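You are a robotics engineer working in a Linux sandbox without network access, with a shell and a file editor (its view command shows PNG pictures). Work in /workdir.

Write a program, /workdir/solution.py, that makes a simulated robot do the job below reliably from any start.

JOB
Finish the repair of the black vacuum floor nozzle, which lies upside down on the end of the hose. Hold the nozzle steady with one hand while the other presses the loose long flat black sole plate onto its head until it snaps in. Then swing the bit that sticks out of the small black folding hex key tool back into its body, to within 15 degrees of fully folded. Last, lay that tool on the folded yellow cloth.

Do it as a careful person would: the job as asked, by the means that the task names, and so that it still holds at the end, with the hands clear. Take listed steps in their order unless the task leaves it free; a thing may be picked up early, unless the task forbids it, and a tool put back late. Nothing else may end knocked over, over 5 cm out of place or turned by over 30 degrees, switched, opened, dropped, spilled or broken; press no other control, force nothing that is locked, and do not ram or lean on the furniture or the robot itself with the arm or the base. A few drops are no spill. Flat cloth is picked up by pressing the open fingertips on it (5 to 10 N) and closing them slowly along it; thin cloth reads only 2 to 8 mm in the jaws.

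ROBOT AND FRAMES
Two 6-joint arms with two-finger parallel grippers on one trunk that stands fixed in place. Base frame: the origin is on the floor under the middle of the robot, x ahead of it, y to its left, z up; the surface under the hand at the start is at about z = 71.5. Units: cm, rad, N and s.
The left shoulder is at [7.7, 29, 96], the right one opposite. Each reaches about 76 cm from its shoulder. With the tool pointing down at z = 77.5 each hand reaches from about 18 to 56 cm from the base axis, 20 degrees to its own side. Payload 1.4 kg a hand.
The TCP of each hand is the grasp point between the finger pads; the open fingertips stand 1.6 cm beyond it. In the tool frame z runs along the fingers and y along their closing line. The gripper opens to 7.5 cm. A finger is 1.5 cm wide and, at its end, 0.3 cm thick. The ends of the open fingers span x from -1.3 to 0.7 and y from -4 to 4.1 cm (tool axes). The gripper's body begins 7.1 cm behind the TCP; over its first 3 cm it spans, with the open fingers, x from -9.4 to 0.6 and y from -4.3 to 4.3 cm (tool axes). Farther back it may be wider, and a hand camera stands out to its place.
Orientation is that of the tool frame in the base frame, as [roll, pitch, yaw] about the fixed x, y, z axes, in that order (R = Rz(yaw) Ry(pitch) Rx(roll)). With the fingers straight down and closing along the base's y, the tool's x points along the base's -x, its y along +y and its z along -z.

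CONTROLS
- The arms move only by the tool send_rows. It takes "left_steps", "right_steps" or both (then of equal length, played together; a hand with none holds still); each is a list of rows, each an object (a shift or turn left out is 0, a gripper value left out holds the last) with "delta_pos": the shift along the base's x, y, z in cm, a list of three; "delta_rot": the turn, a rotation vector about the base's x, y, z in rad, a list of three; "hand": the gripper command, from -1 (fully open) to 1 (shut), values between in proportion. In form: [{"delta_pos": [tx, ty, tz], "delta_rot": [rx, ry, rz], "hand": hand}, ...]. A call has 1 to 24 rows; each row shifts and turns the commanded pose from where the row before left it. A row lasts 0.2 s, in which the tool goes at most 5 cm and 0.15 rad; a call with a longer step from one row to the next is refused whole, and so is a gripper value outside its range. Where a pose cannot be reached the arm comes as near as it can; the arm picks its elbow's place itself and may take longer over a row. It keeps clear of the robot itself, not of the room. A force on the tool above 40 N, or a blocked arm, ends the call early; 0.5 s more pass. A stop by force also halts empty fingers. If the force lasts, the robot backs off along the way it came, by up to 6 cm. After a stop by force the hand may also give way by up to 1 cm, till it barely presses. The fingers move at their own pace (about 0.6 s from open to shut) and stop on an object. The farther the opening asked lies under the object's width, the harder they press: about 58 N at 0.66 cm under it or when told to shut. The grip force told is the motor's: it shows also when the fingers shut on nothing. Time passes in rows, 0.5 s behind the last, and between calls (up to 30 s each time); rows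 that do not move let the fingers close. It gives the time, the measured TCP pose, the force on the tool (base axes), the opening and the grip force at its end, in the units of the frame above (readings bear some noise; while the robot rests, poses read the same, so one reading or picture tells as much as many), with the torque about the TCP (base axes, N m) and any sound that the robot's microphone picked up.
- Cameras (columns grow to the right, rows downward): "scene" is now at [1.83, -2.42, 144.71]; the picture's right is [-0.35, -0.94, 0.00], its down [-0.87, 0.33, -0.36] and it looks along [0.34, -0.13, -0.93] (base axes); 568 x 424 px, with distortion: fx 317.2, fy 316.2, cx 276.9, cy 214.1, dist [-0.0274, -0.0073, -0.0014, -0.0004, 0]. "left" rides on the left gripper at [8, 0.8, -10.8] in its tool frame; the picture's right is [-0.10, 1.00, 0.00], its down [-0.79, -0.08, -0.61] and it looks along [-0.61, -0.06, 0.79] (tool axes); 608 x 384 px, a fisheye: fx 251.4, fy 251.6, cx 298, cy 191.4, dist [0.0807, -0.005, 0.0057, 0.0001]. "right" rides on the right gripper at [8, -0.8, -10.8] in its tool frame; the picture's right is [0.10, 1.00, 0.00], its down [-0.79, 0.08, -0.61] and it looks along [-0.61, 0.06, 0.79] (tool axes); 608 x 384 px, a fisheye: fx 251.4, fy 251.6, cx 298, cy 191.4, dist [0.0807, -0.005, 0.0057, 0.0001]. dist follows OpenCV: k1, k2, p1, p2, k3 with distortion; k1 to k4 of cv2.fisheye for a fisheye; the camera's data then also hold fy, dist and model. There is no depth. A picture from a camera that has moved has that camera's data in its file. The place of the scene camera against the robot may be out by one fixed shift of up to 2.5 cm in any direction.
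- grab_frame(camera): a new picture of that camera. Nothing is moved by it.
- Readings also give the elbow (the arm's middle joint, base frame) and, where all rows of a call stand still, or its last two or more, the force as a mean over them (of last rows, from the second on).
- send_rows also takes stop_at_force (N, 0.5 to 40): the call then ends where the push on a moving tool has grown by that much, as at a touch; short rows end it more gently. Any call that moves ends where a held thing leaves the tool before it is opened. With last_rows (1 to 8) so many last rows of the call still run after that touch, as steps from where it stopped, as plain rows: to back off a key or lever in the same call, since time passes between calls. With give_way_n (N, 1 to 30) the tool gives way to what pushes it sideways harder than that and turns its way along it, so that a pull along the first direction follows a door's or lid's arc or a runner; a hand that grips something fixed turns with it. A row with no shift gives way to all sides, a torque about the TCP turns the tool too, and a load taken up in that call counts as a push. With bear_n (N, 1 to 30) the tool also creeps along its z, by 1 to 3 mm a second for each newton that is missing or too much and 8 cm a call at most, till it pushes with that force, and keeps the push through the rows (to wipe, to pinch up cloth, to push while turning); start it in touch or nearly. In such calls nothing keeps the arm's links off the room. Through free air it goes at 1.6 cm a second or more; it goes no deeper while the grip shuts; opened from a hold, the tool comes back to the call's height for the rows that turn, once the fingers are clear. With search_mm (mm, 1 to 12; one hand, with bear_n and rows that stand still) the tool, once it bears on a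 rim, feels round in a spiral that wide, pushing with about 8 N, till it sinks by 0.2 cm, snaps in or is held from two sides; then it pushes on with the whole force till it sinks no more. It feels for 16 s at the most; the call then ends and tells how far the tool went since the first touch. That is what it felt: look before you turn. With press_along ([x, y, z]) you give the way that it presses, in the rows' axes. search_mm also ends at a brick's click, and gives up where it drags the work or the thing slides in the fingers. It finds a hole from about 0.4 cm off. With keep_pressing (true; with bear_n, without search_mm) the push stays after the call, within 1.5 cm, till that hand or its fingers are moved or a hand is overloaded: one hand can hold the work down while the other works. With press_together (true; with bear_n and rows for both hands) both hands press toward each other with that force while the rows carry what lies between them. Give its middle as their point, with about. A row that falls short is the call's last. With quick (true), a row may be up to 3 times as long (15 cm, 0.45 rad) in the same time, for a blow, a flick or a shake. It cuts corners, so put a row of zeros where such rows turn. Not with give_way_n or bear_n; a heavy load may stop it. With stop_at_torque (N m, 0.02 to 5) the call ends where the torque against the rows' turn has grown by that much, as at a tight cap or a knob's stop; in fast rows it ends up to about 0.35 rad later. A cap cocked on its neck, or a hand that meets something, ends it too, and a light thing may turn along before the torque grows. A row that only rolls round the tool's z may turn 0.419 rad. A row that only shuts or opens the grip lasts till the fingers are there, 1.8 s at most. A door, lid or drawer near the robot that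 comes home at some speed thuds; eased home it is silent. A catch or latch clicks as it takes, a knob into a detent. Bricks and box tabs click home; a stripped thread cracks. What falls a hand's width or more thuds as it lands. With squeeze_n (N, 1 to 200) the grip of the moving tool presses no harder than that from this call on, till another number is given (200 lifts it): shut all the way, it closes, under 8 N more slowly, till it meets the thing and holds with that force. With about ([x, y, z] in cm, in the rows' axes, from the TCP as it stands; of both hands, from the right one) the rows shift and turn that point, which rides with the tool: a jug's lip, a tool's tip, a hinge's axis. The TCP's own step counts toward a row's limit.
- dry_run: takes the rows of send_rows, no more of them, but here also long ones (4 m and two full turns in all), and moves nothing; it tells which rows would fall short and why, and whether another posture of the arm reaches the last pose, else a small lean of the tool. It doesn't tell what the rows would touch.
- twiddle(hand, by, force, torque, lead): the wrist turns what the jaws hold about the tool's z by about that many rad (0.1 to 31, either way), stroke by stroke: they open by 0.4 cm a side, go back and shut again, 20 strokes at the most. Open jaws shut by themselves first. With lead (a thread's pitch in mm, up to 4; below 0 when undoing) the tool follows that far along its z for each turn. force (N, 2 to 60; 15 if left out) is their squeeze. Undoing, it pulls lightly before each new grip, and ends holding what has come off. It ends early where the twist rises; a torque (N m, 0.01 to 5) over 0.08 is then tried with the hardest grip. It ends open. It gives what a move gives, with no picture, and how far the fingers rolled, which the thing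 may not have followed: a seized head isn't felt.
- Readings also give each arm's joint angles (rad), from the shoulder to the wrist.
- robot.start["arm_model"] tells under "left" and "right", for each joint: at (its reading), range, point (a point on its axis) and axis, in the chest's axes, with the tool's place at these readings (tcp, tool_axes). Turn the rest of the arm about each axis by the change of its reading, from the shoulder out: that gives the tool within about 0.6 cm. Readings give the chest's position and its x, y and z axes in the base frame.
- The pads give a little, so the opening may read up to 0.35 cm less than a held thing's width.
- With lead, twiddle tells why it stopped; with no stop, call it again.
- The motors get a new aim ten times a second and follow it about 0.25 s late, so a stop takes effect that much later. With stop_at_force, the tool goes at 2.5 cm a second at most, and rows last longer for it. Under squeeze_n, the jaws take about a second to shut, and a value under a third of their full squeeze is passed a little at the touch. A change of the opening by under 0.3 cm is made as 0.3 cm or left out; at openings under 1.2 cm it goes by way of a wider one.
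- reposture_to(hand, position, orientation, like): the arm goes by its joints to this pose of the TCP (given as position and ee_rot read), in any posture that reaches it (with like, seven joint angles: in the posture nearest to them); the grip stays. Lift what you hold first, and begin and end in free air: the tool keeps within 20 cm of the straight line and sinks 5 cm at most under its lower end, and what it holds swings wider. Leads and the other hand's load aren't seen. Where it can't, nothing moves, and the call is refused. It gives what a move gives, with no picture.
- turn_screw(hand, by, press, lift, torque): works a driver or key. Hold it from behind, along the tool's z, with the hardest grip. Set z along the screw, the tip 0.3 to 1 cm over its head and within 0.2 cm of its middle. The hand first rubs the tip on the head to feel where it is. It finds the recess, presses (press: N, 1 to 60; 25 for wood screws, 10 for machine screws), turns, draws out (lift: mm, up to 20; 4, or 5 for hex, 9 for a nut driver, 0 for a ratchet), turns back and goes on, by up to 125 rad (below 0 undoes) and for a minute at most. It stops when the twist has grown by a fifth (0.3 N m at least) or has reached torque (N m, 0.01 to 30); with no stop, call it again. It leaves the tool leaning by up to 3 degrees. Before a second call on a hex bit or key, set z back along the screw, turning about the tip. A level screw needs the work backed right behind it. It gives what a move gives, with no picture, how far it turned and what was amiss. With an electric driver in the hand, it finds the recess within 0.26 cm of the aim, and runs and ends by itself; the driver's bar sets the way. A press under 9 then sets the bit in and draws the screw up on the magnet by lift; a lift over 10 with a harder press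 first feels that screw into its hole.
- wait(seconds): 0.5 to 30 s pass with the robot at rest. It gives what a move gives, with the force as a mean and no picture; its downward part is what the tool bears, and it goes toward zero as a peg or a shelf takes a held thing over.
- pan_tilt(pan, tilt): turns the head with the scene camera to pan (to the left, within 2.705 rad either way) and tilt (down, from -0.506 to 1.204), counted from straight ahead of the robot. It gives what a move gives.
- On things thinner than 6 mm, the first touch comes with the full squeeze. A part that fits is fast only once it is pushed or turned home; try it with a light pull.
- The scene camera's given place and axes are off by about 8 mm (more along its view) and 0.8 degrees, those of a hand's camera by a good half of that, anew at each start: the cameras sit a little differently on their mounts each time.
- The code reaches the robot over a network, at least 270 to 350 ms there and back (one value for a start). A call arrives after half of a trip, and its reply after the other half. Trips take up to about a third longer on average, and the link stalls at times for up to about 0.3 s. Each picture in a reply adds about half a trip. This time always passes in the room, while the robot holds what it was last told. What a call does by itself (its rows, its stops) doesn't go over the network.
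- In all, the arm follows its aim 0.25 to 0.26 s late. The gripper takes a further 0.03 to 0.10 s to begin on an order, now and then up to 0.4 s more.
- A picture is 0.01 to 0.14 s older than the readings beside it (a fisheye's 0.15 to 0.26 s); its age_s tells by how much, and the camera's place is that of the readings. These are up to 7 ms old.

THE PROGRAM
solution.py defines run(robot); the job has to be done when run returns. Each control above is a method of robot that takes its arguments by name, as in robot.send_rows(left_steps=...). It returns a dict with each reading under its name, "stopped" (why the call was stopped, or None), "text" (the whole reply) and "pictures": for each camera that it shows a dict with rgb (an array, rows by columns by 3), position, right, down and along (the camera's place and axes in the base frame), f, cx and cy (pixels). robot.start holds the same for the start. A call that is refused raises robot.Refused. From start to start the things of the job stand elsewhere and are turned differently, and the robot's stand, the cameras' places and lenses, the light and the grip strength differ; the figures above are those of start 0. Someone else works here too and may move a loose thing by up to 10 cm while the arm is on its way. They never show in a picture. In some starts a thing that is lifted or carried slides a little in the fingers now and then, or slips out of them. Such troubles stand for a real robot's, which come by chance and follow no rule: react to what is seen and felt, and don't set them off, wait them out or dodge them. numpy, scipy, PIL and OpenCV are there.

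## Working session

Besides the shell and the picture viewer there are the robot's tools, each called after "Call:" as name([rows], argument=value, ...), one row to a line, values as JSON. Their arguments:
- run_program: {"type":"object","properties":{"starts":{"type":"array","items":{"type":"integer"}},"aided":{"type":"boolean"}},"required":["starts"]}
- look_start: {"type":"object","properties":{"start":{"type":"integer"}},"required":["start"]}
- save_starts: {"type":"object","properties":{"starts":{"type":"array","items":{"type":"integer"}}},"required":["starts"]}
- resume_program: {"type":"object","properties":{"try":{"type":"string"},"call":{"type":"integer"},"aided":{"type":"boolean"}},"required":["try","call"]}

Start 0 reads:
t: 0.0
left_position: [30.79, 13.15, 100.1]
left_ee_rot: [3.14, 0.007, 3.14]
left_force: [-0.7, -1.0, -0.3]
left_ft_torque: [-0.02, -0.02, -0.02]
left_width: 7.5
left_grasp_force: 0.1
left_joint angles: [0.527, 0.248, 0.0, 1.461, 1.428, 1.576, 0.524]
left_elbow: [13.31, 25.71, 121.6]
right_position: [38.05, -22.26, 95.04]
right_ee_rot: [3.134, 0.002, -3.142]
right_force: [-0.2, 0.9, -0.1]
right_ft_torque: [0.05, 0.01, -0.03]
right_width: 7.5
right_grasp_force: 0.0
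right_joint angles: [0.206, 0.389, 0.0, 1.477, 1.274, 1.564, 0.206]
right_elbow: [17.8, -27.51, 120.39]
chest position: [-0.0, -0.01, 96.0]
chest axes: [[1.0, 0.0, 0.0], [0.0, 1.0, 0.0], [0.0, 0.0, 1.0]]
head pan, tilt: [-0.36, 1.201]
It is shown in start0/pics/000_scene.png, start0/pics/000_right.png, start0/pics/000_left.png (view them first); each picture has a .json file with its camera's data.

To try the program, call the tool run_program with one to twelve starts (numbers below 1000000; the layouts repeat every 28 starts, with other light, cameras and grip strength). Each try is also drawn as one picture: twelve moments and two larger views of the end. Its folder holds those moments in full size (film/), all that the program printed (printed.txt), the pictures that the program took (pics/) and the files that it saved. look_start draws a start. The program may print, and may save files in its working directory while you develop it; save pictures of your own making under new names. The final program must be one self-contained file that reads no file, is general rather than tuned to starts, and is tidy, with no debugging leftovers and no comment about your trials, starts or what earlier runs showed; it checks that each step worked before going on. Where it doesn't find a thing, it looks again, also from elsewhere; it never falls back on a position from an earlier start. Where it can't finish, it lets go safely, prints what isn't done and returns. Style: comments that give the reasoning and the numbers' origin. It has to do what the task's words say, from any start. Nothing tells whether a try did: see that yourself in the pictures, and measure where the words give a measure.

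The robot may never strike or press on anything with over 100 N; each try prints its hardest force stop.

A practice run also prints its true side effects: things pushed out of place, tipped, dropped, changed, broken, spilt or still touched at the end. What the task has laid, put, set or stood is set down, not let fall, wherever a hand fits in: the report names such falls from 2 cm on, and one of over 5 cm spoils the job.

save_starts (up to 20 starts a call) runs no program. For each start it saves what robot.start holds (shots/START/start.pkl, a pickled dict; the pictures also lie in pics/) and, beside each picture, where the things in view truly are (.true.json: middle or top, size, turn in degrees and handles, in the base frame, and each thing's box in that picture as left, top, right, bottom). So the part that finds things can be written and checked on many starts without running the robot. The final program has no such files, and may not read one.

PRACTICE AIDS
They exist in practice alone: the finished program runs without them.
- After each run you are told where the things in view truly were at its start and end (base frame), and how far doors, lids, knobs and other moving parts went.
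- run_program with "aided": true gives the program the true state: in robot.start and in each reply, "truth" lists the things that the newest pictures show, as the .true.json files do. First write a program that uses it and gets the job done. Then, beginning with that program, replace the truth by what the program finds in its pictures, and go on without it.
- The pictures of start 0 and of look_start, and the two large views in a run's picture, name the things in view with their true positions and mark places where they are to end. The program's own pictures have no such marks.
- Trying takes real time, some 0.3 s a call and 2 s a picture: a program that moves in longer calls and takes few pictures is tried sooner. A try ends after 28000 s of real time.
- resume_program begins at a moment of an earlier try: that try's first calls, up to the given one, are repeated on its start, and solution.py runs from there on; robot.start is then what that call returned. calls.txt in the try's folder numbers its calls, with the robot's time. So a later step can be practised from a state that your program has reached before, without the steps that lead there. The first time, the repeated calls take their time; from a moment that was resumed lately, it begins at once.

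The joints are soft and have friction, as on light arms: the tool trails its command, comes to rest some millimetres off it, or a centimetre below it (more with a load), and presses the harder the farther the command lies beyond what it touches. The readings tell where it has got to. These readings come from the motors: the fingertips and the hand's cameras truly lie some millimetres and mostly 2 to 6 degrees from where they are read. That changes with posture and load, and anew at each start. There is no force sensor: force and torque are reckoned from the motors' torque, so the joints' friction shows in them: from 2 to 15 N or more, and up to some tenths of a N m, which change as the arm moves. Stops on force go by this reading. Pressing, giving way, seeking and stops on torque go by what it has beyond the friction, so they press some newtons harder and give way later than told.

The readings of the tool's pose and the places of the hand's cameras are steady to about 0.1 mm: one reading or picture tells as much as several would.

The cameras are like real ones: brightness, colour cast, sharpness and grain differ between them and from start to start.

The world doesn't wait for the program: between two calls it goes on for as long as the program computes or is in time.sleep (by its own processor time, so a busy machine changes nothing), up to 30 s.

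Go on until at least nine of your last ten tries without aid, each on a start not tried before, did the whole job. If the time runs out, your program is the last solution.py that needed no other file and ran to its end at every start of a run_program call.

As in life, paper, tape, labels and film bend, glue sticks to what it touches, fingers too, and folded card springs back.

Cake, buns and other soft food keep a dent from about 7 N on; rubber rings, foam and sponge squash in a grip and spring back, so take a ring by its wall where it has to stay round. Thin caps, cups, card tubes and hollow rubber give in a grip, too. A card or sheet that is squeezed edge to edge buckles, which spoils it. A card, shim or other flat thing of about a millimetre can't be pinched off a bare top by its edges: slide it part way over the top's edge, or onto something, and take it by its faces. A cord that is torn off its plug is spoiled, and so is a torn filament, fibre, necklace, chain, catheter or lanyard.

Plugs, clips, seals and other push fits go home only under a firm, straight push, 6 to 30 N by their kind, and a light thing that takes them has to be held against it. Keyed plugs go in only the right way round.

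```bash
cd /workdir; ls -laR . | head -50; for f in start0/pics/*.json; do echo $f; cat $f; echo; done; nproc; python3 -V; pip list 2>/dev/null
```

```text
.:
total 16
drwxr-xr-x  4 agent agent 4096 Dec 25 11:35 .
drwxr-xr-x 22 root  root  4096 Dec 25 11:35 ..
drwxr-xr-x  2 agent agent 4096 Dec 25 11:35 pics
drwxr-xr-x  3 agent agent 4096 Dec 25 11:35 start0

./pics:
total 8
drwxr-xr-x 2 agent agent 4096 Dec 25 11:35 .
drwxr-xr-x 4 agent agent 4096 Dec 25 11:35 ..

./start0:
total 12
drwxr-xr-x 3 agent agent 4096 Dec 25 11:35 .
drwxr-xr-x 4 agent agent 4096 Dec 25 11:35 ..
drwxr-xr-x 2 agent agent 4096 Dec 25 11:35 pics

./start0/pics:
total 1156
drwxr-xr-x 2 agent agent   4096 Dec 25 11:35 .
drwxr-xr-x 3 agent agent   4096 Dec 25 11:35 ..
-rw-r--r-- 1 agent agent    272 Jan  1  1970 000_left.json
-rw-r--r-- 1 agent agent 386303 Jan  1  1970 000_left.png
-rw-r--r-- 1 agent agent    270 Jan  1  1970 000_right.json
-rw-r--r-- 1 agent agent 355127 Jan  1  1970 000_right.png
-rw-r--r-- 1 agent agent    276 Jan  1  1970 000_scene.json
-rw-r--r-- 1 agent agent 415614 Jan  1  1970 000_scene.png
start0/pics/000_left.json
{"position": [22.73, 13.79, 110.92], "right": [0.0982, 0.9951, 0.0021], "down": [0.7818, -0.0784, 0.6186], "along": [0.6158, -0.0591, -0.7857], "f": 251.4, "cx": 298.0, "cy": 191.4, "fy": 251.6, "dist": [0.0807, -0.005, 0.0057, 0.0001], "model": "fisheye", "age_s": 0.222}
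start0/pics/000_right.json
{"position": [30.13, -23.21, 105.8], "right": [-0.0989, 0.9951, 0.0066], "down": [0.7857, 0.074, 0.6142], "along": [0.6106, 0.0659, -0.7892], "f": 251.4, "cx": 298.0, "cy": 191.4, "fy": 251.6, "dist": [0.0807, -0.005, 0.0057, 0.0001], "model": "fisheye", "age_s": 0.182}
start0/pics/000_scene.json
{"position": [1.83, -2.42, 144.71], "right": [-0.3523, -0.9359, 0.0], "down": [-0.8723, 0.3283, -0.3624], "along": [0.3391, -0.1277, -0.932], "f": 317.2, "cx": 276.9, "cy": 214.1, "fy": 316.2, "dist": [-0.0274, -0.0073, -0.0014, -0.0004, 0], "model": "radial", "age_s": 0.098}
2
Python 3.13.15
```

View /workdir/start0/pics/000_scene.png

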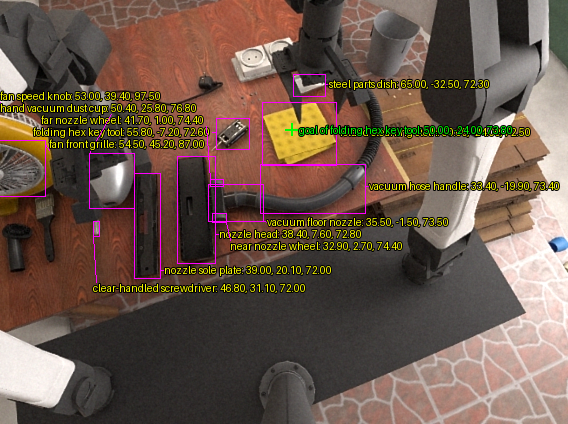

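View /workdir/start0/pics/000_right.png

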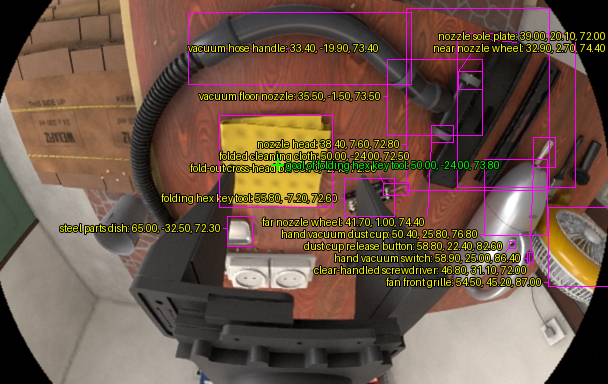

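View /workdir/start0/pics/000_left.png

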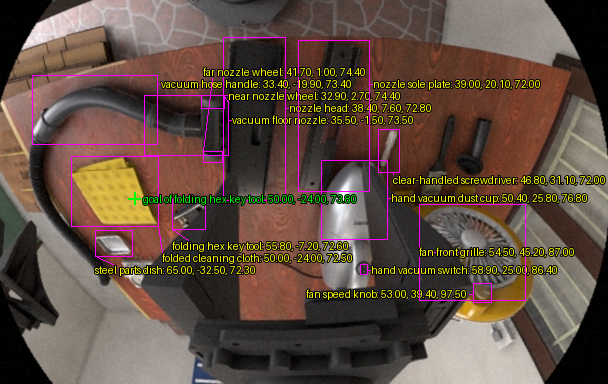

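Call:
save_starts(starts=[0,1,2,3,4,5,6,7,8,9,10,11,12,13])

```text
shots/0: start.pkl, pics/000_scene.true.json, pics/000_right.true.json, pics/000_left.true.json
shots/1: start.pkl, pics/000_scene.true.json, pics/000_right.true.json, pics/000_left.true.json
shots/2: start.pkl, pics/000_scene.true.json, pics/000_right.true.json, pics/000_left.true.json
shots/3: start.pkl, pics/000_scene.true.json, pics/000_right.true.json, pics/000_left.true.json
shots/4: start.pkl, pics/000_scene.true.json, pics/000_right.true.json, pics/000_left.true.json
shots/5: start.pkl, pics/000_scene.true.json, pics/000_right.true.json, pics/000_left.true.json
shots/6: start.pkl, pics/000_scene.true.json, pics/000_right.true.json, pics/000_left.true.json
shots/7: start.pkl, pics/000_scene.true.json, pics/000_right.true.json, pics/000_left.true.json
shots/8: start.pkl, pics/000_scene.true.json, pics/000_right.true.json, pics/000_left.true.json
shots/9: start.pkl, pics/000_scene.true.json, pics/000_right.true.json, pics/000_left.true.json
shots/10: start.pkl, pics/000_scene.true.json, pics/000_right.true.json, pics/000_left.true.json
shots/11: start.pkl, pics/000_scene.true.json, pics/000_right.true.json, pics/000_left.true.json
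shots/12: start.pkl, pics/000_scene.true.json, pics/000_right.true.json, pics/000_left.true.json
shots/13: start.pkl, pics/000_scene.true.json, pics/000_right.true.json, pics/000_left.true.json
```

```bash
cd /workdir; ls -R shots/0; python3 -c "
import json,pickle
for c in ['scene','left','right']:
    d=json.load(open(f'shots/0/pics/000_{c}.true.json'))
    print(c)
    if isinstance(d,list):
        for x in d: print(x)
    else: 
        for k,v in d.items():
            if isinstance(v,list):
                for x in v: print(k,x)
            else: print(k,v)
s=pickle.load(open('shots/0/start.pkl','rb'))
for k,v in s.items():
    if k=='pictures':
        for c,p in v.items(): print(c,{a:(b if a!='rgb' else b.shape) for a,b in p.items()})
    else: print(k,':',v)
"; python3 -c "
import numpy, scipy, cv2, PIL; print(numpy.__version__, scipy.__version__, cv2.__version__, PIL.__version__)
try:
    import matplotlib; print(matplotlib.__version__)
except Exception as e: print(e)"; free -g
```

```text
shots/0:
pics
start.pkl

shots/0/pics:
000_left.json
000_left.png
000_left.true.json
000_right.json
000_right.png
000_right.true.json
000_scene.json
000_scene.png
000_scene.true.json
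scene
time_s 0.0
things {'name': 'vacuum floor nozzle', 'centre': [35.5, -1.5, 73.5], 'size': [8.4, 4.5, 12.8], 'yaw': 150.0, 'tilt': 90, 'foot_top_z': [71.3, 75.8], 'box': [208, 184, 263, 221]}
things {'name': 'nozzle head', 'centre': [38.4, 7.6, 72.8], 'moves': 'turns', 'axis': [0.98, -0.19, 0.0], 'pivot': [37.5, 3.0, 73.5], 'now': 0.0, 'shut_open': [-14.0, 14.0], 'box': [177, 156, 215, 263]}
things {'name': 'fold-out cross-head bit', 'centre': [53.7, -2.4, 72.5], 'moves': 'turns', 'axis': [0.9, 0.44, 0.0], 'pivot': [54.5, -4.1, 72.6], 'now': 178.0, 'shut_open': [0.0, 180.0]}
things {'name': 'folding hex key tool', 'centre': [55.8, -7.2, 72.6], 'size': [4.1, 8.2, 2.2], 'yaw': 26.0, 'tilt': 1, 'foot_top_z': [71.4, 73.8], 'box': [216, 118, 249, 149]}
things {'name': 'folded cleaning cloth', 'centre': [50.0, -24.0, 72.5], 'size': [16.1, 16.8, 2.0], 'yaw': -90.0, 'tilt': 0, 'foot_top_z': [71.5, 73.5], 'box': [262, 102, 336, 165]}
things {'name': 'vacuum hose handle', 'centre': [33.4, -19.9, 73.4], 'size': [15.5, 4.7, 26.7], 'yaw': 150.0, 'tilt': 90, 'foot_top_z': [71.1, 75.8], 'box': [260, 164, 365, 213]}
things {'name': 'near nozzle wheel', 'centre': [32.9, 2.7, 74.4], 'moves': 'turns', 'axis': [0.98, -0.19, 0.0], 'pivot': [32.9, 2.7, 74.4], 'now': 0.0, 'shut_open': [0.0, 360.0], 'box': [212, 213, 226, 222]}
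things {'name': 'nozzle sole plate', 'centre': [39.0, 20.1, 72.0], 'size': [10.4, 26.8, 1.0], 'yaw': -90.0, 'tilt': 0, 'foot_top_z': [71.5, 72.5], 'box': [134, 173, 160, 278]}
things {'name': 'far nozzle wheel', 'centre': [41.7, 1.0, 74.4], 'moves': 'turns', 'axis': [0.98, -0.19, 0.0], 'pivot': [41.7, 1.0, 74.4], 'now': 0.0, 'shut_open': [0.0, 360.0], 'box': [210, 179, 223, 186]}
things {'name': 'hand vacuum switch', 'centre': [58.9, 25.0, 86.4], 'moves': 'turns', 'axis': [0.09, 1.0, 0.0], 'pivot': [59.0, 25.0, 86.2], 'now': -11.0, 'shut_open': [-11.0, 11.0]}
things {'name': 'hand vacuum dust cup', 'centre': [50.4, 25.8, 76.8], 'size': [12.2, 10.4, 11.1], 'yaw': -95.0, 'tilt': 90, 'foot_top_z': [71.5, 82.0], 'box': [89, 153, 134, 208]}
things {'name': 'dust cup release button', 'centre': [58.8, 22.4, 82.6], 'moves': 'slides', 'axis': [0.04, 0.37, -0.93], 'now': -0.0, 'shut_open': [0.0, 0.3]}
things {'name': 'fan speed knob', 'centre': [53.0, 39.4, 97.5], 'handles': [[52.9, 39.4, 97.5]], 'moves': 'turns', 'axis': [1.0, -0.01, 0.0], 'pivot': [53.8, 39.4, 97.5], 'now': 0.0, 'shut_open': [0.0, 100.0], 'box': [-24, 138, -19, 147]}
things {'name': 'clear-handled screwdriver', 'centre': [46.8, 31.1, 72.0], 'size': [1.3, 1.3, 13.5], 'yaw': -99.0, 'tilt': 88, 'foot_top_z': [70.9, 73.1], 'box': [93, 221, 99, 236]}
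things {'name': 'steel parts dish', 'centre': [65.0, -32.5, 72.3], 'size': [8.5, 6.5, 1.6], 'yaw': -86.0, 'tilt': 0, 'foot_top_z': [71.5, 73.1], 'box': [293, 74, 325, 96]}
things {'name': 'fan front grille', 'centre': [54.5, 45.2, 87.0], 'size': [19.6, 19.6, 2.0], 'yaw': -91.0, 'tilt': 90, 'foot_top_z': [77.2, 96.8], 'box': [-24, 140, 45, 196]}
left
time_s 0.0
things {'name': 'vacuum floor nozzle', 'centre': [35.5, -1.5, 73.5], 'size': [8.4, 4.5, 12.8], 'yaw': 150.0, 'tilt': 90, 'foot_top_z': [71.3, 75.8], 'box': [144, 95, 228, 155]}
things {'name': 'nozzle head', 'centre': [38.4, 7.6, 72.8], 'moves': 'turns', 'axis': [0.98, -0.19, 0.0], 'pivot': [37.5, 3.0, 73.5], 'now': 0.0, 'shut_open': [-14.0, 14.0], 'box': [223, 37, 285, 200]}
things {'name': 'fold-out cross-head bit', 'centre': [53.7, -2.4, 72.5], 'moves': 'turns', 'axis': [0.9, 0.44, 0.0], 'pivot': [54.5, -4.1, 72.6], 'now': 178.0, 'shut_open': [0.0, 180.0]}
things {'name': 'folding hex key tool', 'centre': [55.8, -7.2, 72.6], 'size': [4.1, 8.2, 2.2], 'yaw': 26.0, 'tilt': 1, 'foot_top_z': [71.4, 73.8], 'box': [172, 197, 205, 229]}
things {'name': 'folded cleaning cloth', 'centre': [50.0, -24.0, 72.5], 'size': [16.1, 16.8, 2.0], 'yaw': -90.0, 'tilt': 0, 'foot_top_z': [71.5, 73.5], 'box': [71, 156, 158, 226]}
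things {'name': 'vacuum hose handle', 'centre': [33.4, -19.9, 73.4], 'size': [15.5, 4.7, 26.7], 'yaw': 150.0, 'tilt': 90, 'foot_top_z': [71.1, 75.8], 'box': [32, 75, 157, 144]}
things {'name': 'near nozzle wheel', 'centre': [32.9, 2.7, 74.4], 'moves': 'turns', 'axis': [0.98, -0.19, 0.0], 'pivot': [32.9, 2.7, 74.4], 'now': 0.0, 'shut_open': [0.0, 360.0], 'box': [201, 95, 224, 108]}
things {'name': 'nozzle sole plate', 'centre': [39.0, 20.1, 72.0], 'size': [10.4, 26.8, 1.0], 'yaw': -90.0, 'tilt': 0, 'foot_top_z': [71.5, 72.5], 'box': [298, 40, 369, 191]}
things {'name': 'far nozzle wheel', 'centre': [41.7, 1.0, 74.4], 'moves': 'turns', 'axis': [0.98, -0.19, 0.0], 'pivot': [41.7, 1.0, 74.4], 'now': 0.0, 'shut_open': [0.0, 360.0], 'box': [203, 151, 222, 162]}
things {'name': 'hand vacuum switch', 'centre': [58.9, 25.0, 86.4], 'moves': 'turns', 'axis': [0.09, 1.0, 0.0], 'pivot': [59.0, 25.0, 86.2], 'now': -11.0, 'shut_open': [-11.0, 11.0], 'box': [360, 264, 367, 274]}
things {'name': 'hand vacuum dust cup', 'centre': [50.4, 25.8, 76.8], 'size': [12.2, 10.4, 11.1], 'yaw': -95.0, 'tilt': 90, 'foot_top_z': [71.5, 82.0], 'box': [321, 160, 387, 239]}
things {'name': 'dust cup release button', 'centre': [58.8, 22.4, 82.6], 'moves': 'slides', 'axis': [0.04, 0.37, -0.93], 'now': -0.0, 'shut_open': [0.0, 0.3]}
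things {'name': 'fan speed knob', 'centre': [53.0, 39.4, 97.5], 'handles': [[52.9, 39.4, 97.5]], 'moves': 'turns', 'axis': [1.0, -0.01, 0.0], 'pivot': [53.8, 39.4, 97.5], 'now': 0.0, 'shut_open': [0.0, 100.0], 'box': [473, 283, 491, 302]}
things {'name': 'clear-handled screwdriver', 'centre': [46.8, 31.1, 72.0], 'size': [1.3, 1.3, 13.5], 'yaw': -99.0, 'tilt': 88, 'foot_top_z': [70.9, 73.1], 'box': [378, 129, 399, 172]}
things {'name': 'steel parts dish', 'centre': [65.0, -32.5, 72.3], 'size': [8.5, 6.5, 1.6], 'yaw': -86.0, 'tilt': 0, 'foot_top_z': [71.5, 73.1], 'box': [95, 230, 132, 256]}
things {'name': 'fan front grille', 'centre': [54.5, 45.2, 87.0], 'size': [19.6, 19.6, 2.0], 'yaw': -91.0, 'tilt': 90, 'foot_top_z': [77.2, 96.8], 'box': [419, 204, 525, 300]}
right
time_s 0.0
things {'name': 'vacuum floor nozzle', 'centre': [35.5, -1.5, 73.5], 'size': [8.4, 4.5, 12.8], 'yaw': 150.0, 'tilt': 90, 'foot_top_z': [71.3, 75.8], 'box': [387, 59, 482, 135]}
things {'name': 'nozzle head', 'centre': [38.4, 7.6, 72.8], 'moves': 'turns', 'axis': [0.98, -0.19, 0.0], 'pivot': [37.5, 3.0, 73.5], 'now': 0.0, 'shut_open': [-14.0, 14.0], 'box': [406, 8, 549, 190]}
things {'name': 'fold-out cross-head bit', 'centre': [53.7, -2.4, 72.5], 'moves': 'turns', 'axis': [0.9, 0.44, 0.0], 'pivot': [54.5, -4.1, 72.6], 'now': 178.0, 'shut_open': [0.0, 180.0], 'box': [383, 183, 409, 195]}
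things {'name': 'folding hex key tool', 'centre': [55.8, -7.2, 72.6], 'size': [4.1, 8.2, 2.2], 'yaw': 26.0, 'tilt': 1, 'foot_top_z': [71.4, 73.8], 'box': [344, 178, 394, 216]}
things {'name': 'folded cleaning cloth', 'centre': [50.0, -24.0, 72.5], 'size': [16.1, 16.8, 2.0], 'yaw': -90.0, 'tilt': 0, 'foot_top_z': [71.5, 73.5], 'box': [219, 115, 332, 207]}
things {'name': 'vacuum hose handle', 'centre': [33.4, -19.9, 73.4], 'size': [15.5, 4.7, 26.7], 'yaw': 150.0, 'tilt': 90, 'foot_top_z': [71.1, 75.8], 'box': [188, 12, 411, 84]}
things {'name': 'near nozzle wheel', 'centre': [32.9, 2.7, 74.4], 'moves': 'turns', 'axis': [0.98, -0.19, 0.0], 'pivot': [32.9, 2.7, 74.4], 'now': 0.0, 'shut_open': [0.0, 360.0], 'box': [458, 71, 482, 89]}
things {'name': 'nozzle sole plate', 'centre': [39.0, 20.1, 72.0], 'size': [10.4, 26.8, 1.0], 'yaw': -90.0, 'tilt': 0, 'foot_top_z': [71.5, 72.5], 'box': [457, 33, 575, 187]}
things {'name': 'far nozzle wheel', 'centre': [41.7, 1.0, 74.4], 'moves': 'turns', 'axis': [0.98, -0.19, 0.0], 'pivot': [41.7, 1.0, 74.4], 'now': 0.0, 'shut_open': [0.0, 360.0], 'box': [431, 125, 453, 142]}
things {'name': 'hand vacuum switch', 'centre': [58.9, 25.0, 86.4], 'moves': 'turns', 'axis': [0.09, 1.0, 0.0], 'pivot': [59.0, 25.0, 86.2], 'now': -11.0, 'shut_open': [-11.0, 11.0], 'box': [527, 252, 533, 262]}
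things {'name': 'hand vacuum dust cup', 'centre': [50.4, 25.8, 76.8], 'size': [12.2, 10.4, 11.1], 'yaw': -95.0, 'tilt': 90, 'foot_top_z': [71.5, 82.0], 'box': [484, 159, 547, 235]}
things {'name': 'dust cup release button', 'centre': [58.8, 22.4, 82.6], 'moves': 'slides', 'axis': [0.04, 0.37, -0.93], 'now': -0.0, 'shut_open': [0.0, 0.3], 'box': [509, 241, 515, 248]}
things {'name': 'fan speed knob', 'centre': [53.0, 39.4, 97.5], 'handles': [[52.9, 39.4, 97.5]], 'moves': 'turns', 'axis': [1.0, -0.01, 0.0], 'pivot': [53.8, 39.4, 97.5], 'now': 0.0, 'shut_open': [0.0, 100.0]}
things {'name': 'clear-handled screwdriver', 'centre': [46.8, 31.1, 72.0], 'size': [1.3, 1.3, 13.5], 'yaw': -99.0, 'tilt': 88, 'foot_top_z': [70.9, 73.1], 'box': [533, 137, 555, 167]}
things {'name': 'steel parts dish', 'centre': [65.0, -32.5, 72.3], 'size': [8.5, 6.5, 1.6], 'yaw': -86.0, 'tilt': 0, 'foot_top_z': [71.5, 73.1], 'box': [227, 216, 252, 246]}
things {'name': 'fan front grille', 'centre': [54.5, 45.2, 87.0], 'size': [19.6, 19.6, 2.0], 'yaw': -91.0, 'tilt': 90, 'foot_top_z': [77.2, 96.8], 'box': [548, 207, 614, 286]}
stopped : None
text : t: 0.0
left_position: [30.79, 13.15, 100.1]
left_ee_rot: [3.14, 0.007, 3.14]
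left_force: [-0.7, -1.0, -0.3]
left_ft_torque: [-0.02, -0.02, -0.02]
left_width: 7.5
left_grasp_force: 0.1
left_joint angles: [0.527, 0.248, 0.0, 1.461, 1.428, 1.576, 0.524]
left_elbow: [13.31, 25.71, 121.6]
right_position: [38.05, -22.26, 95.04]
right_ee_rot: [3.134, 0.002, -3.142]
right_force: [-0.2, 0.9, -0.1]
right_ft_torque: [0.05, 0.01, -0.03]
right_width: 7.5
right_grasp_force: 0.0
right_joint angles: [0.206, 0.389, 0.0, 1.477, 1.274, 1.564, 0.206]
right_elbow: [17.8, -27.51, 120.39]
chest position: [-0.0, -0.01, 96.0]
chest axes: [[1.0, 0.0, 0.0], [0.0, 1.0, 0.0], [0.0, 0.0, 1.0]]
head pan, tilt: [-0.36, 1.201]
t : 0.0
left_position : [30.79, 13.15, 100.1]
left_ee_rot : [3.14, 0.007, 3.14]
left_force : [-0.7, -1.0, -0.3]
left_ft_torque : [-0.02, -0.02, -0.02]
left_width : 7.5
left_grasp_force : 0.1
left_joint angles : [0.527, 0.248, 0.0, 1.461, 1.428, 1.576, 0.524]
left_elbow : [13.31, 25.71, 121.6]
right_position : [38.05, -22.26, 95.04]
right_ee_rot : [3.134, 0.002, -3.142]
right_force : [-0.2, 0.9, -0.1]
right_ft_torque : [0.05, 0.01, -0.03]
right_width : 7.5
right_grasp_force : 0.0
right_joint angles : [0.206, 0.389, 0.0, 1.477, 1.274, 1.564, 0.206]
right_elbow : [17.8, -27.51, 120.39]
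chest position : [-0.0, -0.01, 96.0]
chest axes : [[1.0, 0.0, 0.0], [0.0, 1.0, 0.0], [0.0, 0.0, 1.0]]
head pan, tilt : [-0.36, 1.201]
scene {'position': array([  1.83,  -2.42, 144.71]), 'right': array([-0.3523, -0.9359,  0.    ]), 'down': array([-0.8723,  0.3283, -0.3624]), 'along': array([ 0.3391, -0.1277, -0.932 ]), 'f': 317.2, 'cx': 276.9, 'cy': 214.1, 'fy': 316.2, 'dist': array([-0.0274, -0.0073, -0.0014, -0.0004,  0.    ]), 'model': 'radial', 'age_s': 0.098, 'rgb': (424, 568, 3)}
right {'position': array([ 30.13, -23.21, 105.8 ]), 'right': array([-0.0989,  0.9951,  0.0066]), 'down': array([0.7857, 0.074 , 0.6142]), 'along': array([ 0.6106,  0.0659, -0.7892]), 'f': 251.4, 'cx': 298.0, 'cy': 191.4, 'fy': 251.6, 'dist': array([ 0.0807, -0.005 ,  0.0057,  0.0001]), 'model': 'fisheye', 'age_s': 0.182, 'rgb': (384, 608, 3)}
left {'position': array([ 22.73,  13.79, 110.92]), 'right': array([0.0982, 0.9951, 0.0021]), 'down': array([ 0.7818, -0.0784,  0.6186]), 'along': array([ 0.6158, -0.0591, -0.7857]), 'f': 251.4, 'cx': 298.0, 'cy': 191.4, 'fy': 251.6, 'dist': array([ 0.0807, -0.005 ,  0.0057,  0.0001]), 'model': 'fisheye', 'age_s': 0.222, 'rgb': (384, 608, 3)}
arm_model : {'left': {'at': [0.52622, 0.24749, 0.0, 1.46067, 1.4275, 1.57603, 0.52412], 'range': [[-2.58309, 3.01942], [-1.53589, 2.05949], [0.0, 0.0], [0.03491, 3.05433], [-1.53589, 1.53589], [0.03491, 3.10669], [-2.05949, 2.05949]], 'point': [[6.0, 30.0, -4.09], [7.73, 28.99, 0.0], [7.73, 28.99, 0.0], [13.32, 25.74, 25.6], [35.02, 13.14, 28.18], [38.47, 11.14, 20.81], [35.09, 13.13, 17.25]], 'axis': [[0.0, 0.0, -1.0], [0.5023, 0.8647, 0.0], [0.0, 0.0, 0.0], [0.5023, 0.8647, 0.0], [0.5023, 0.8647, 0.0], [0.8647, -0.5023, 0.0059], [-0.0078, -0.0016, 1.0]], 'slides': [False, False, False, False, False, False, False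], 'tcp': [30.79, 13.16, 4.12], 'tool_axes': [[-1.0, 0.002, -0.0078], [0.002, 1.0, 0.0016], [0.0078, 0.0016, -1.0]]}, 'right': {'at': [0.2063, 0.38921, 0.0, 1.47585, 1.27392, 1.56399, 0.20595], 'range': [[-2.58309, 3.01942], [-1.53589, 2.05949], [0.0, 0.0], [0.03491, 3.05433], [-1.53589, 1.53589], [0.03491, 3.10669], [-2.05949, 2.05949]], 'point': [[6.0, -30.0, -4.09], [7.96, -29.59, 0.0], [7.96, -29.59, 0.0], [17.76, -27.54, 24.43], [42.42, -22.38, 23.06], [46.3, -21.57, 15.67], [42.44, -22.35, 12.13]], 'axis': [[0.0, 0.0, 1.0], [-0.2048, 0.9788, 0.0], [0.0, 0.0, 0.0], [-0.2048, 0.9788, 0.0], [-0.2048, 0.9788, 0.0], [-0.9788, -0.2048, -0.0026], [0.0012, 0.0072, -1.0]], 'slides': [False, False, False, False, False, False, False], 'tcp': [38.06, -22.26, -0.97], 'tool_axes': [[-1.0, -0.0003, -0.0012], [-0.0003, 1.0, 0.0072], [0.0012, 0.0072, -1.0]]}}
2.3.5 1.16.1 4.12.0 12.3.0
No module named 'matplotlib'
               total        used        free      shared  buff/cache   available
Mem:               3           0           3           0           0           3
Swap:              0           0           0
```

Call:
save_starts(starts=[14,15,16,17,18,19,20,21,22,23,24,25,26,27])

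```text
shots/14: start.pkl, pics/000_scene.true.json, pics/000_right.true.json, pics/000_left.true.json
shots/15: start.pkl, pics/000_scene.true.json, pics/000_right.true.json, pics/000_left.true.json
shots/16: start.pkl, pics/000_scene.true.json, pics/000_right.true.json, pics/000_left.true.json
shots/17: start.pkl, pics/000_scene.true.json, pics/000_right.true.json, pics/000_left.true.json
shots/18: start.pkl, pics/000_scene.true.json, pics/000_right.true.json, pics/000_left.true.json
shots/19: start.pkl, pics/000_scene.true.json, pics/000_right.true.json, pics/000_left.true.json
shots/20: start.pkl, pics/000_scene.true.json, pics/000_right.true.json, pics/000_left.true.json
shots/21: start.pkl, pics/000_scene.true.json, pics/000_right.true.json, pics/000_left.true.json
shots/22: start.pkl, pics/000_scene.true.json, pics/000_right.true.json, pics/000_left.true.json
shots/23: start.pkl, pics/000_scene.true.json, pics/000_right.true.json, pics/000_left.true.json
shots/24: start.pkl, pics/000_scene.true.json, pics/000_right.true.json, pics/000_left.true.json
shots/25: start.pkl, pics/000_scene.true.json, pics/000_right.true.json, pics/000_left.true.json
shots/26: start.pkl, pics/000_scene.true.json, pics/000_right.true.json, pics/000_left.true.json
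shots/27: start.pkl, pics/000_scene.true.json, pics/000_right.true.json, pics/000_left.true.json
```

```bash
cd /workdir; mkdir -p view; cat > tab.py <<'E'
import json,pickle,numpy as np
for s in range(28):
    T={}
    for c in ['scene','left','right']:
        for x in json.load(open(f'shots/{s}/pics/000_{c}.true.json'))['things']: T[x['name']]=x
    st=pickle.load(open(f'shots/{s}/start.pkl','rb'))
    def g(n,k): return T.get(n,{}).get(k)
    h=T['nozzle head']; b=T.get('fold-out cross-head bit')
    print(s,'head',h['centre'],round(np.degrees(np.arctan2(h['axis'][1],h['axis'][0]))),h['now'],'| plate',g('nozzle sole plate','centre'),g('nozzle sole plate','yaw'),g('nozzle sole plate','size'),'| tool',g('folding hex key tool','centre'),g('folding hex key tool','yaw'),b and b['now'],'| cloth',g('folded cleaning cloth','centre'),g('folded cleaning cloth','yaw'))
E
python3 tab.py
python3 - <<'E'
from PIL import Image
import pickle
for k in range(2):
    im=Image.new('RGB',(568*3,424*3))
    for i in range(9):
        st=pickle.load(open(f'/workdir/shots/{k*9+i}/start.pkl','rb'))
        im.paste(Image.fromarray(st['pictures']['scene']['rgb']),((i%3)*568,(i//3)*424))
    im.save(f'/workdir/view/m{k}.png')
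E
```

```text
0 head [38.4, 7.6, 72.8] -11 0.0 | plate [39.0, 20.1, 72.0] -90.0 [10.4, 26.8, 1.0] | tool [55.8, -7.2, 72.6] 26.0 178.0 | cloth [50.0, -24.0, 72.5] -90.0
1 head [53.7, 6.5, 72.8] -56 0.0 | plate None None None | tool [57.2, -12.9, 72.6] 37.0 None | cloth [39.6, -24.0, 72.5] -135.0
2 head [57.2, 2.9, 72.8] -56 0.0 | plate None None None | tool [61.7, -16.6, 72.6] -175.0 None | cloth [43.1, -27.6, 72.5] -135.0
3 head [53.7, 6.5, 72.8] -56 0.0 | plate [63.0, 14.9, 72.0] -135.0 [10.4, 26.8, 1.0] | tool [55.6, -19.3, 72.6] 153.0 178.0 | cloth [39.6, -24.0, 72.5] -135.0
4 head [53.7, 6.5, 72.8] -56 0.0 | plate [63.0, 14.9, 72.0] -135.0 [10.4, 26.8, 1.0] | tool [54.3, -17.4, 72.6] 58.0 178.0 | cloth [39.6, -24.0, 72.5] -135.0
5 head [53.7, 6.5, 72.8] -56 0.0 | plate None None None | tool [56.2, -13.2, 72.6] -150.0 178.0 | cloth [39.6, -24.0, 72.5] -135.0
6 head [57.2, 2.9, 72.8] -56 0.0 | plate None None None | tool [56.8, -18.8, 72.6] 106.0 178.0 | cloth [43.1, -27.6, 72.5] -135.0
7 head [53.7, 6.5, 72.8] -56 0.0 | plate None None None | tool [54.7, -12.9, 72.6] -51.0 178.0 | cloth [39.6, -24.0, 72.5] -135.0
8 head [38.4, 7.6, 72.8] -11 0.0 | plate [39.0, 20.1, 72.0] -90.0 [10.4, 26.8, 1.0] | tool [51.6, -6.8, 72.6] 0.0 None | cloth [50.0, -24.0, 72.5] -90.0
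9 head [53.7, 6.5, 72.8] -56 0.0 | plate [63.0, 14.9, 72.0] -135.0 [10.4, 26.8, 1.0] | tool [62.5, -10.3, 72.6] -11.0 None | cloth [39.6, -24.0, 72.5] -135.0
10 head [53.7, 6.5, 72.8] -56 0.0 | plate [63.0, 14.9, 72.0] -135.0 [10.4, 26.8, 1.0] | tool [58.9, -13.8, 72.6] -172.0 178.0 | cloth [39.6, -24.0, 72.5] -135.0
11 head [50.2, 2.9, 72.8] -56 0.0 | plate [59.5, 11.4, 72.0] -135.0 [10.4, 26.8, 1.0] | tool [54.7, -16.0, 72.6] -50.0 178.0 | cloth [36.1, -27.6, 72.5] -135.0
12 head [57.2, 2.9, 72.8] -56 0.0 | plate None None None | tool [59.4, -23.6, 72.6] 164.0 None | cloth [43.1, -27.6, 72.5] -135.0
13 head [53.7, 6.5, 72.8] -56 0.0 | plate None None None | tool [53.0, -12.4, 72.6] 120.0 None | cloth [39.6, -24.0, 72.5] -135.0
14 head [53.7, 6.5, 72.8] -56 0.0 | plate None None None | tool [59.4, -14.7, 72.6] -130.0 None | cloth [39.6, -24.0, 72.5] -135.0
15 head [53.7, 6.5, 72.8] -56 0.0 | plate None None None | tool [55.7, -18.4, 72.6] -35.0 178.0 | cloth [39.6, -24.0, 72.5] -135.0
16 head [50.2, 2.9, 72.8] -56 0.0 | plate None None None | tool [59.4, -16.9, 72.6] 97.0 178.0 | cloth [36.1, -27.6, 72.5] -135.0
17 head [57.2, 2.9, 72.8] -56 0.0 | plate None None None | tool [55.8, -21.0, 72.6] 67.0 178.0 | cloth [43.1, -27.6, 72.5] -135.0
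18 head [57.2, 2.9, 72.8] -56 0.0 | plate [66.5, 11.4, 72.0] -135.0 [10.4, 26.8, 1.0] | tool [58.2, -15.5, 72.6] 136.0 178.0 | cloth [43.1, -27.6, 72.5] -135.0
19 head [53.7, 6.5, 72.8] -56 0.0 | plate [63.0, 14.9, 72.0] -135.0 [10.4, 26.8, 1.0] | tool [51.8, -15.5, 72.6] -179.0 178.0 | cloth [39.6, -24.0, 72.5] -135.0
20 head [53.7, 6.5, 72.8] -56 0.0 | plate [63.0, 14.9, 72.0] -135.0 [10.4, 26.8, 1.0] | tool [59.5, -13.7, 72.6] -148.0 178.0 | cloth [39.6, -24.0, 72.5] -135.0
21 head [53.7, -0.6, 72.8] -56 0.0 | plate [63.0, 7.8, 72.0] -135.0 [10.4, 26.8, 1.0] | tool [52.7, -24.1, 72.6] -108.0 178.0 | cloth [39.6, -31.1, 72.5] -135.0
22 head [50.2, 2.9, 72.8] -56 0.0 | plate [59.5, 11.4, 72.0] -135.0 [10.4, 26.8, 1.0] | tool [50.6, -18.9, 72.6] -26.0 None | cloth [36.1, -27.6, 72.5] -135.0
23 head [53.7, -0.6, 72.8] -56 0.0 | plate [63.0, 7.8, 72.0] -135.0 [10.4, 26.8, 1.0] | tool [59.2, -18.7, 72.6] -56.0 None | cloth [39.6, -31.1, 72.5] -135.0
24 head [57.2, 2.9, 72.8] -56 0.0 | plate [66.5, 11.4, 72.0] -135.0 [10.4, 26.8, 1.0] | tool [57.8, -19.6, 72.6] -7.0 178.0 | cloth [43.1, -27.6, 72.5] -135.0
25 head [57.2, 2.9, 72.8] -56 0.0 | plate None None None | tool [60.9, -19.2, 72.6] 134.0 178.0 | cloth [43.1, -27.6, 72.5] -135.0
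26 head [50.2, 2.9, 72.8] -56 0.0 | plate None None None | tool [54.4, -18.5, 72.6] -105.0 178.0 | cloth [36.1, -27.6, 72.5] -135.0
27 head [53.7, 6.5, 72.8] -56 0.0 | plate [63.0, 14.9, 72.0] -135.0 [10.4, 26.8, 1.0] | tool [55.0, -11.9, 72.6] -49.0 None | cloth [39.6, -24.0, 72.5] -135.0
```

View /workdir/view/m0.png

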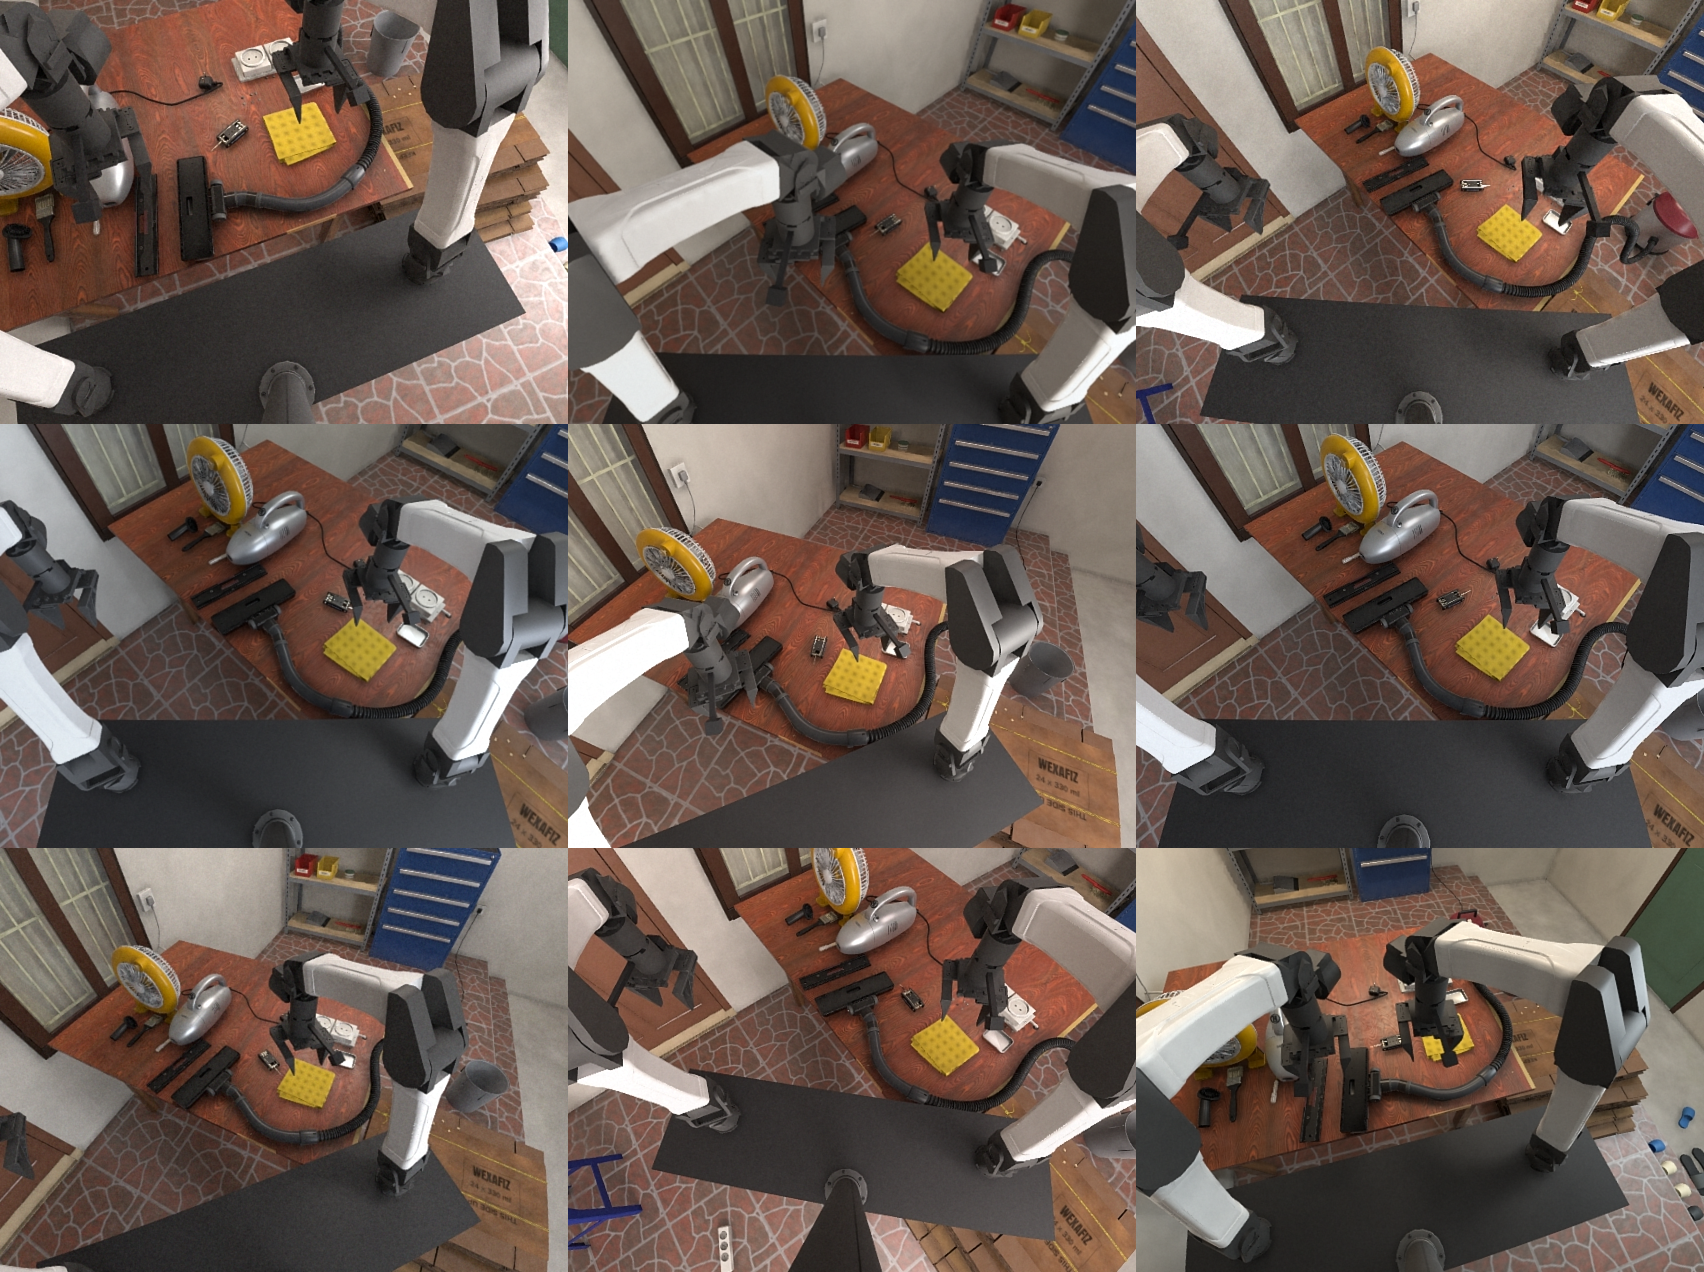

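```bash
cd /workdir; python3 - <<'E'
from PIL import Image
import pickle
st=pickle.load(open('/workdir/shots/0/start.pkl','rb'))
a=Image.fromarray(st['pictures']['scene']['rgb']).crop((110,100,350,290)).resize((1200,950),Image.LANCZOS)
import numpy as np
a=Image.fromarray((255*(np.array(a)/255.)**0.6).astype('uint8'))
a.save('view/z0.png')
a=Image.fromarray(st['pictures']['left']['rgb']).crop((140,20,420,250)).resize((1120,920),Image.LANCZOS)
a=Image.fromarray((255*(np.array(a)/255.)**0.6).astype('uint8'))
a.save('view/z1.png')
E
```

```text
(no output)
```

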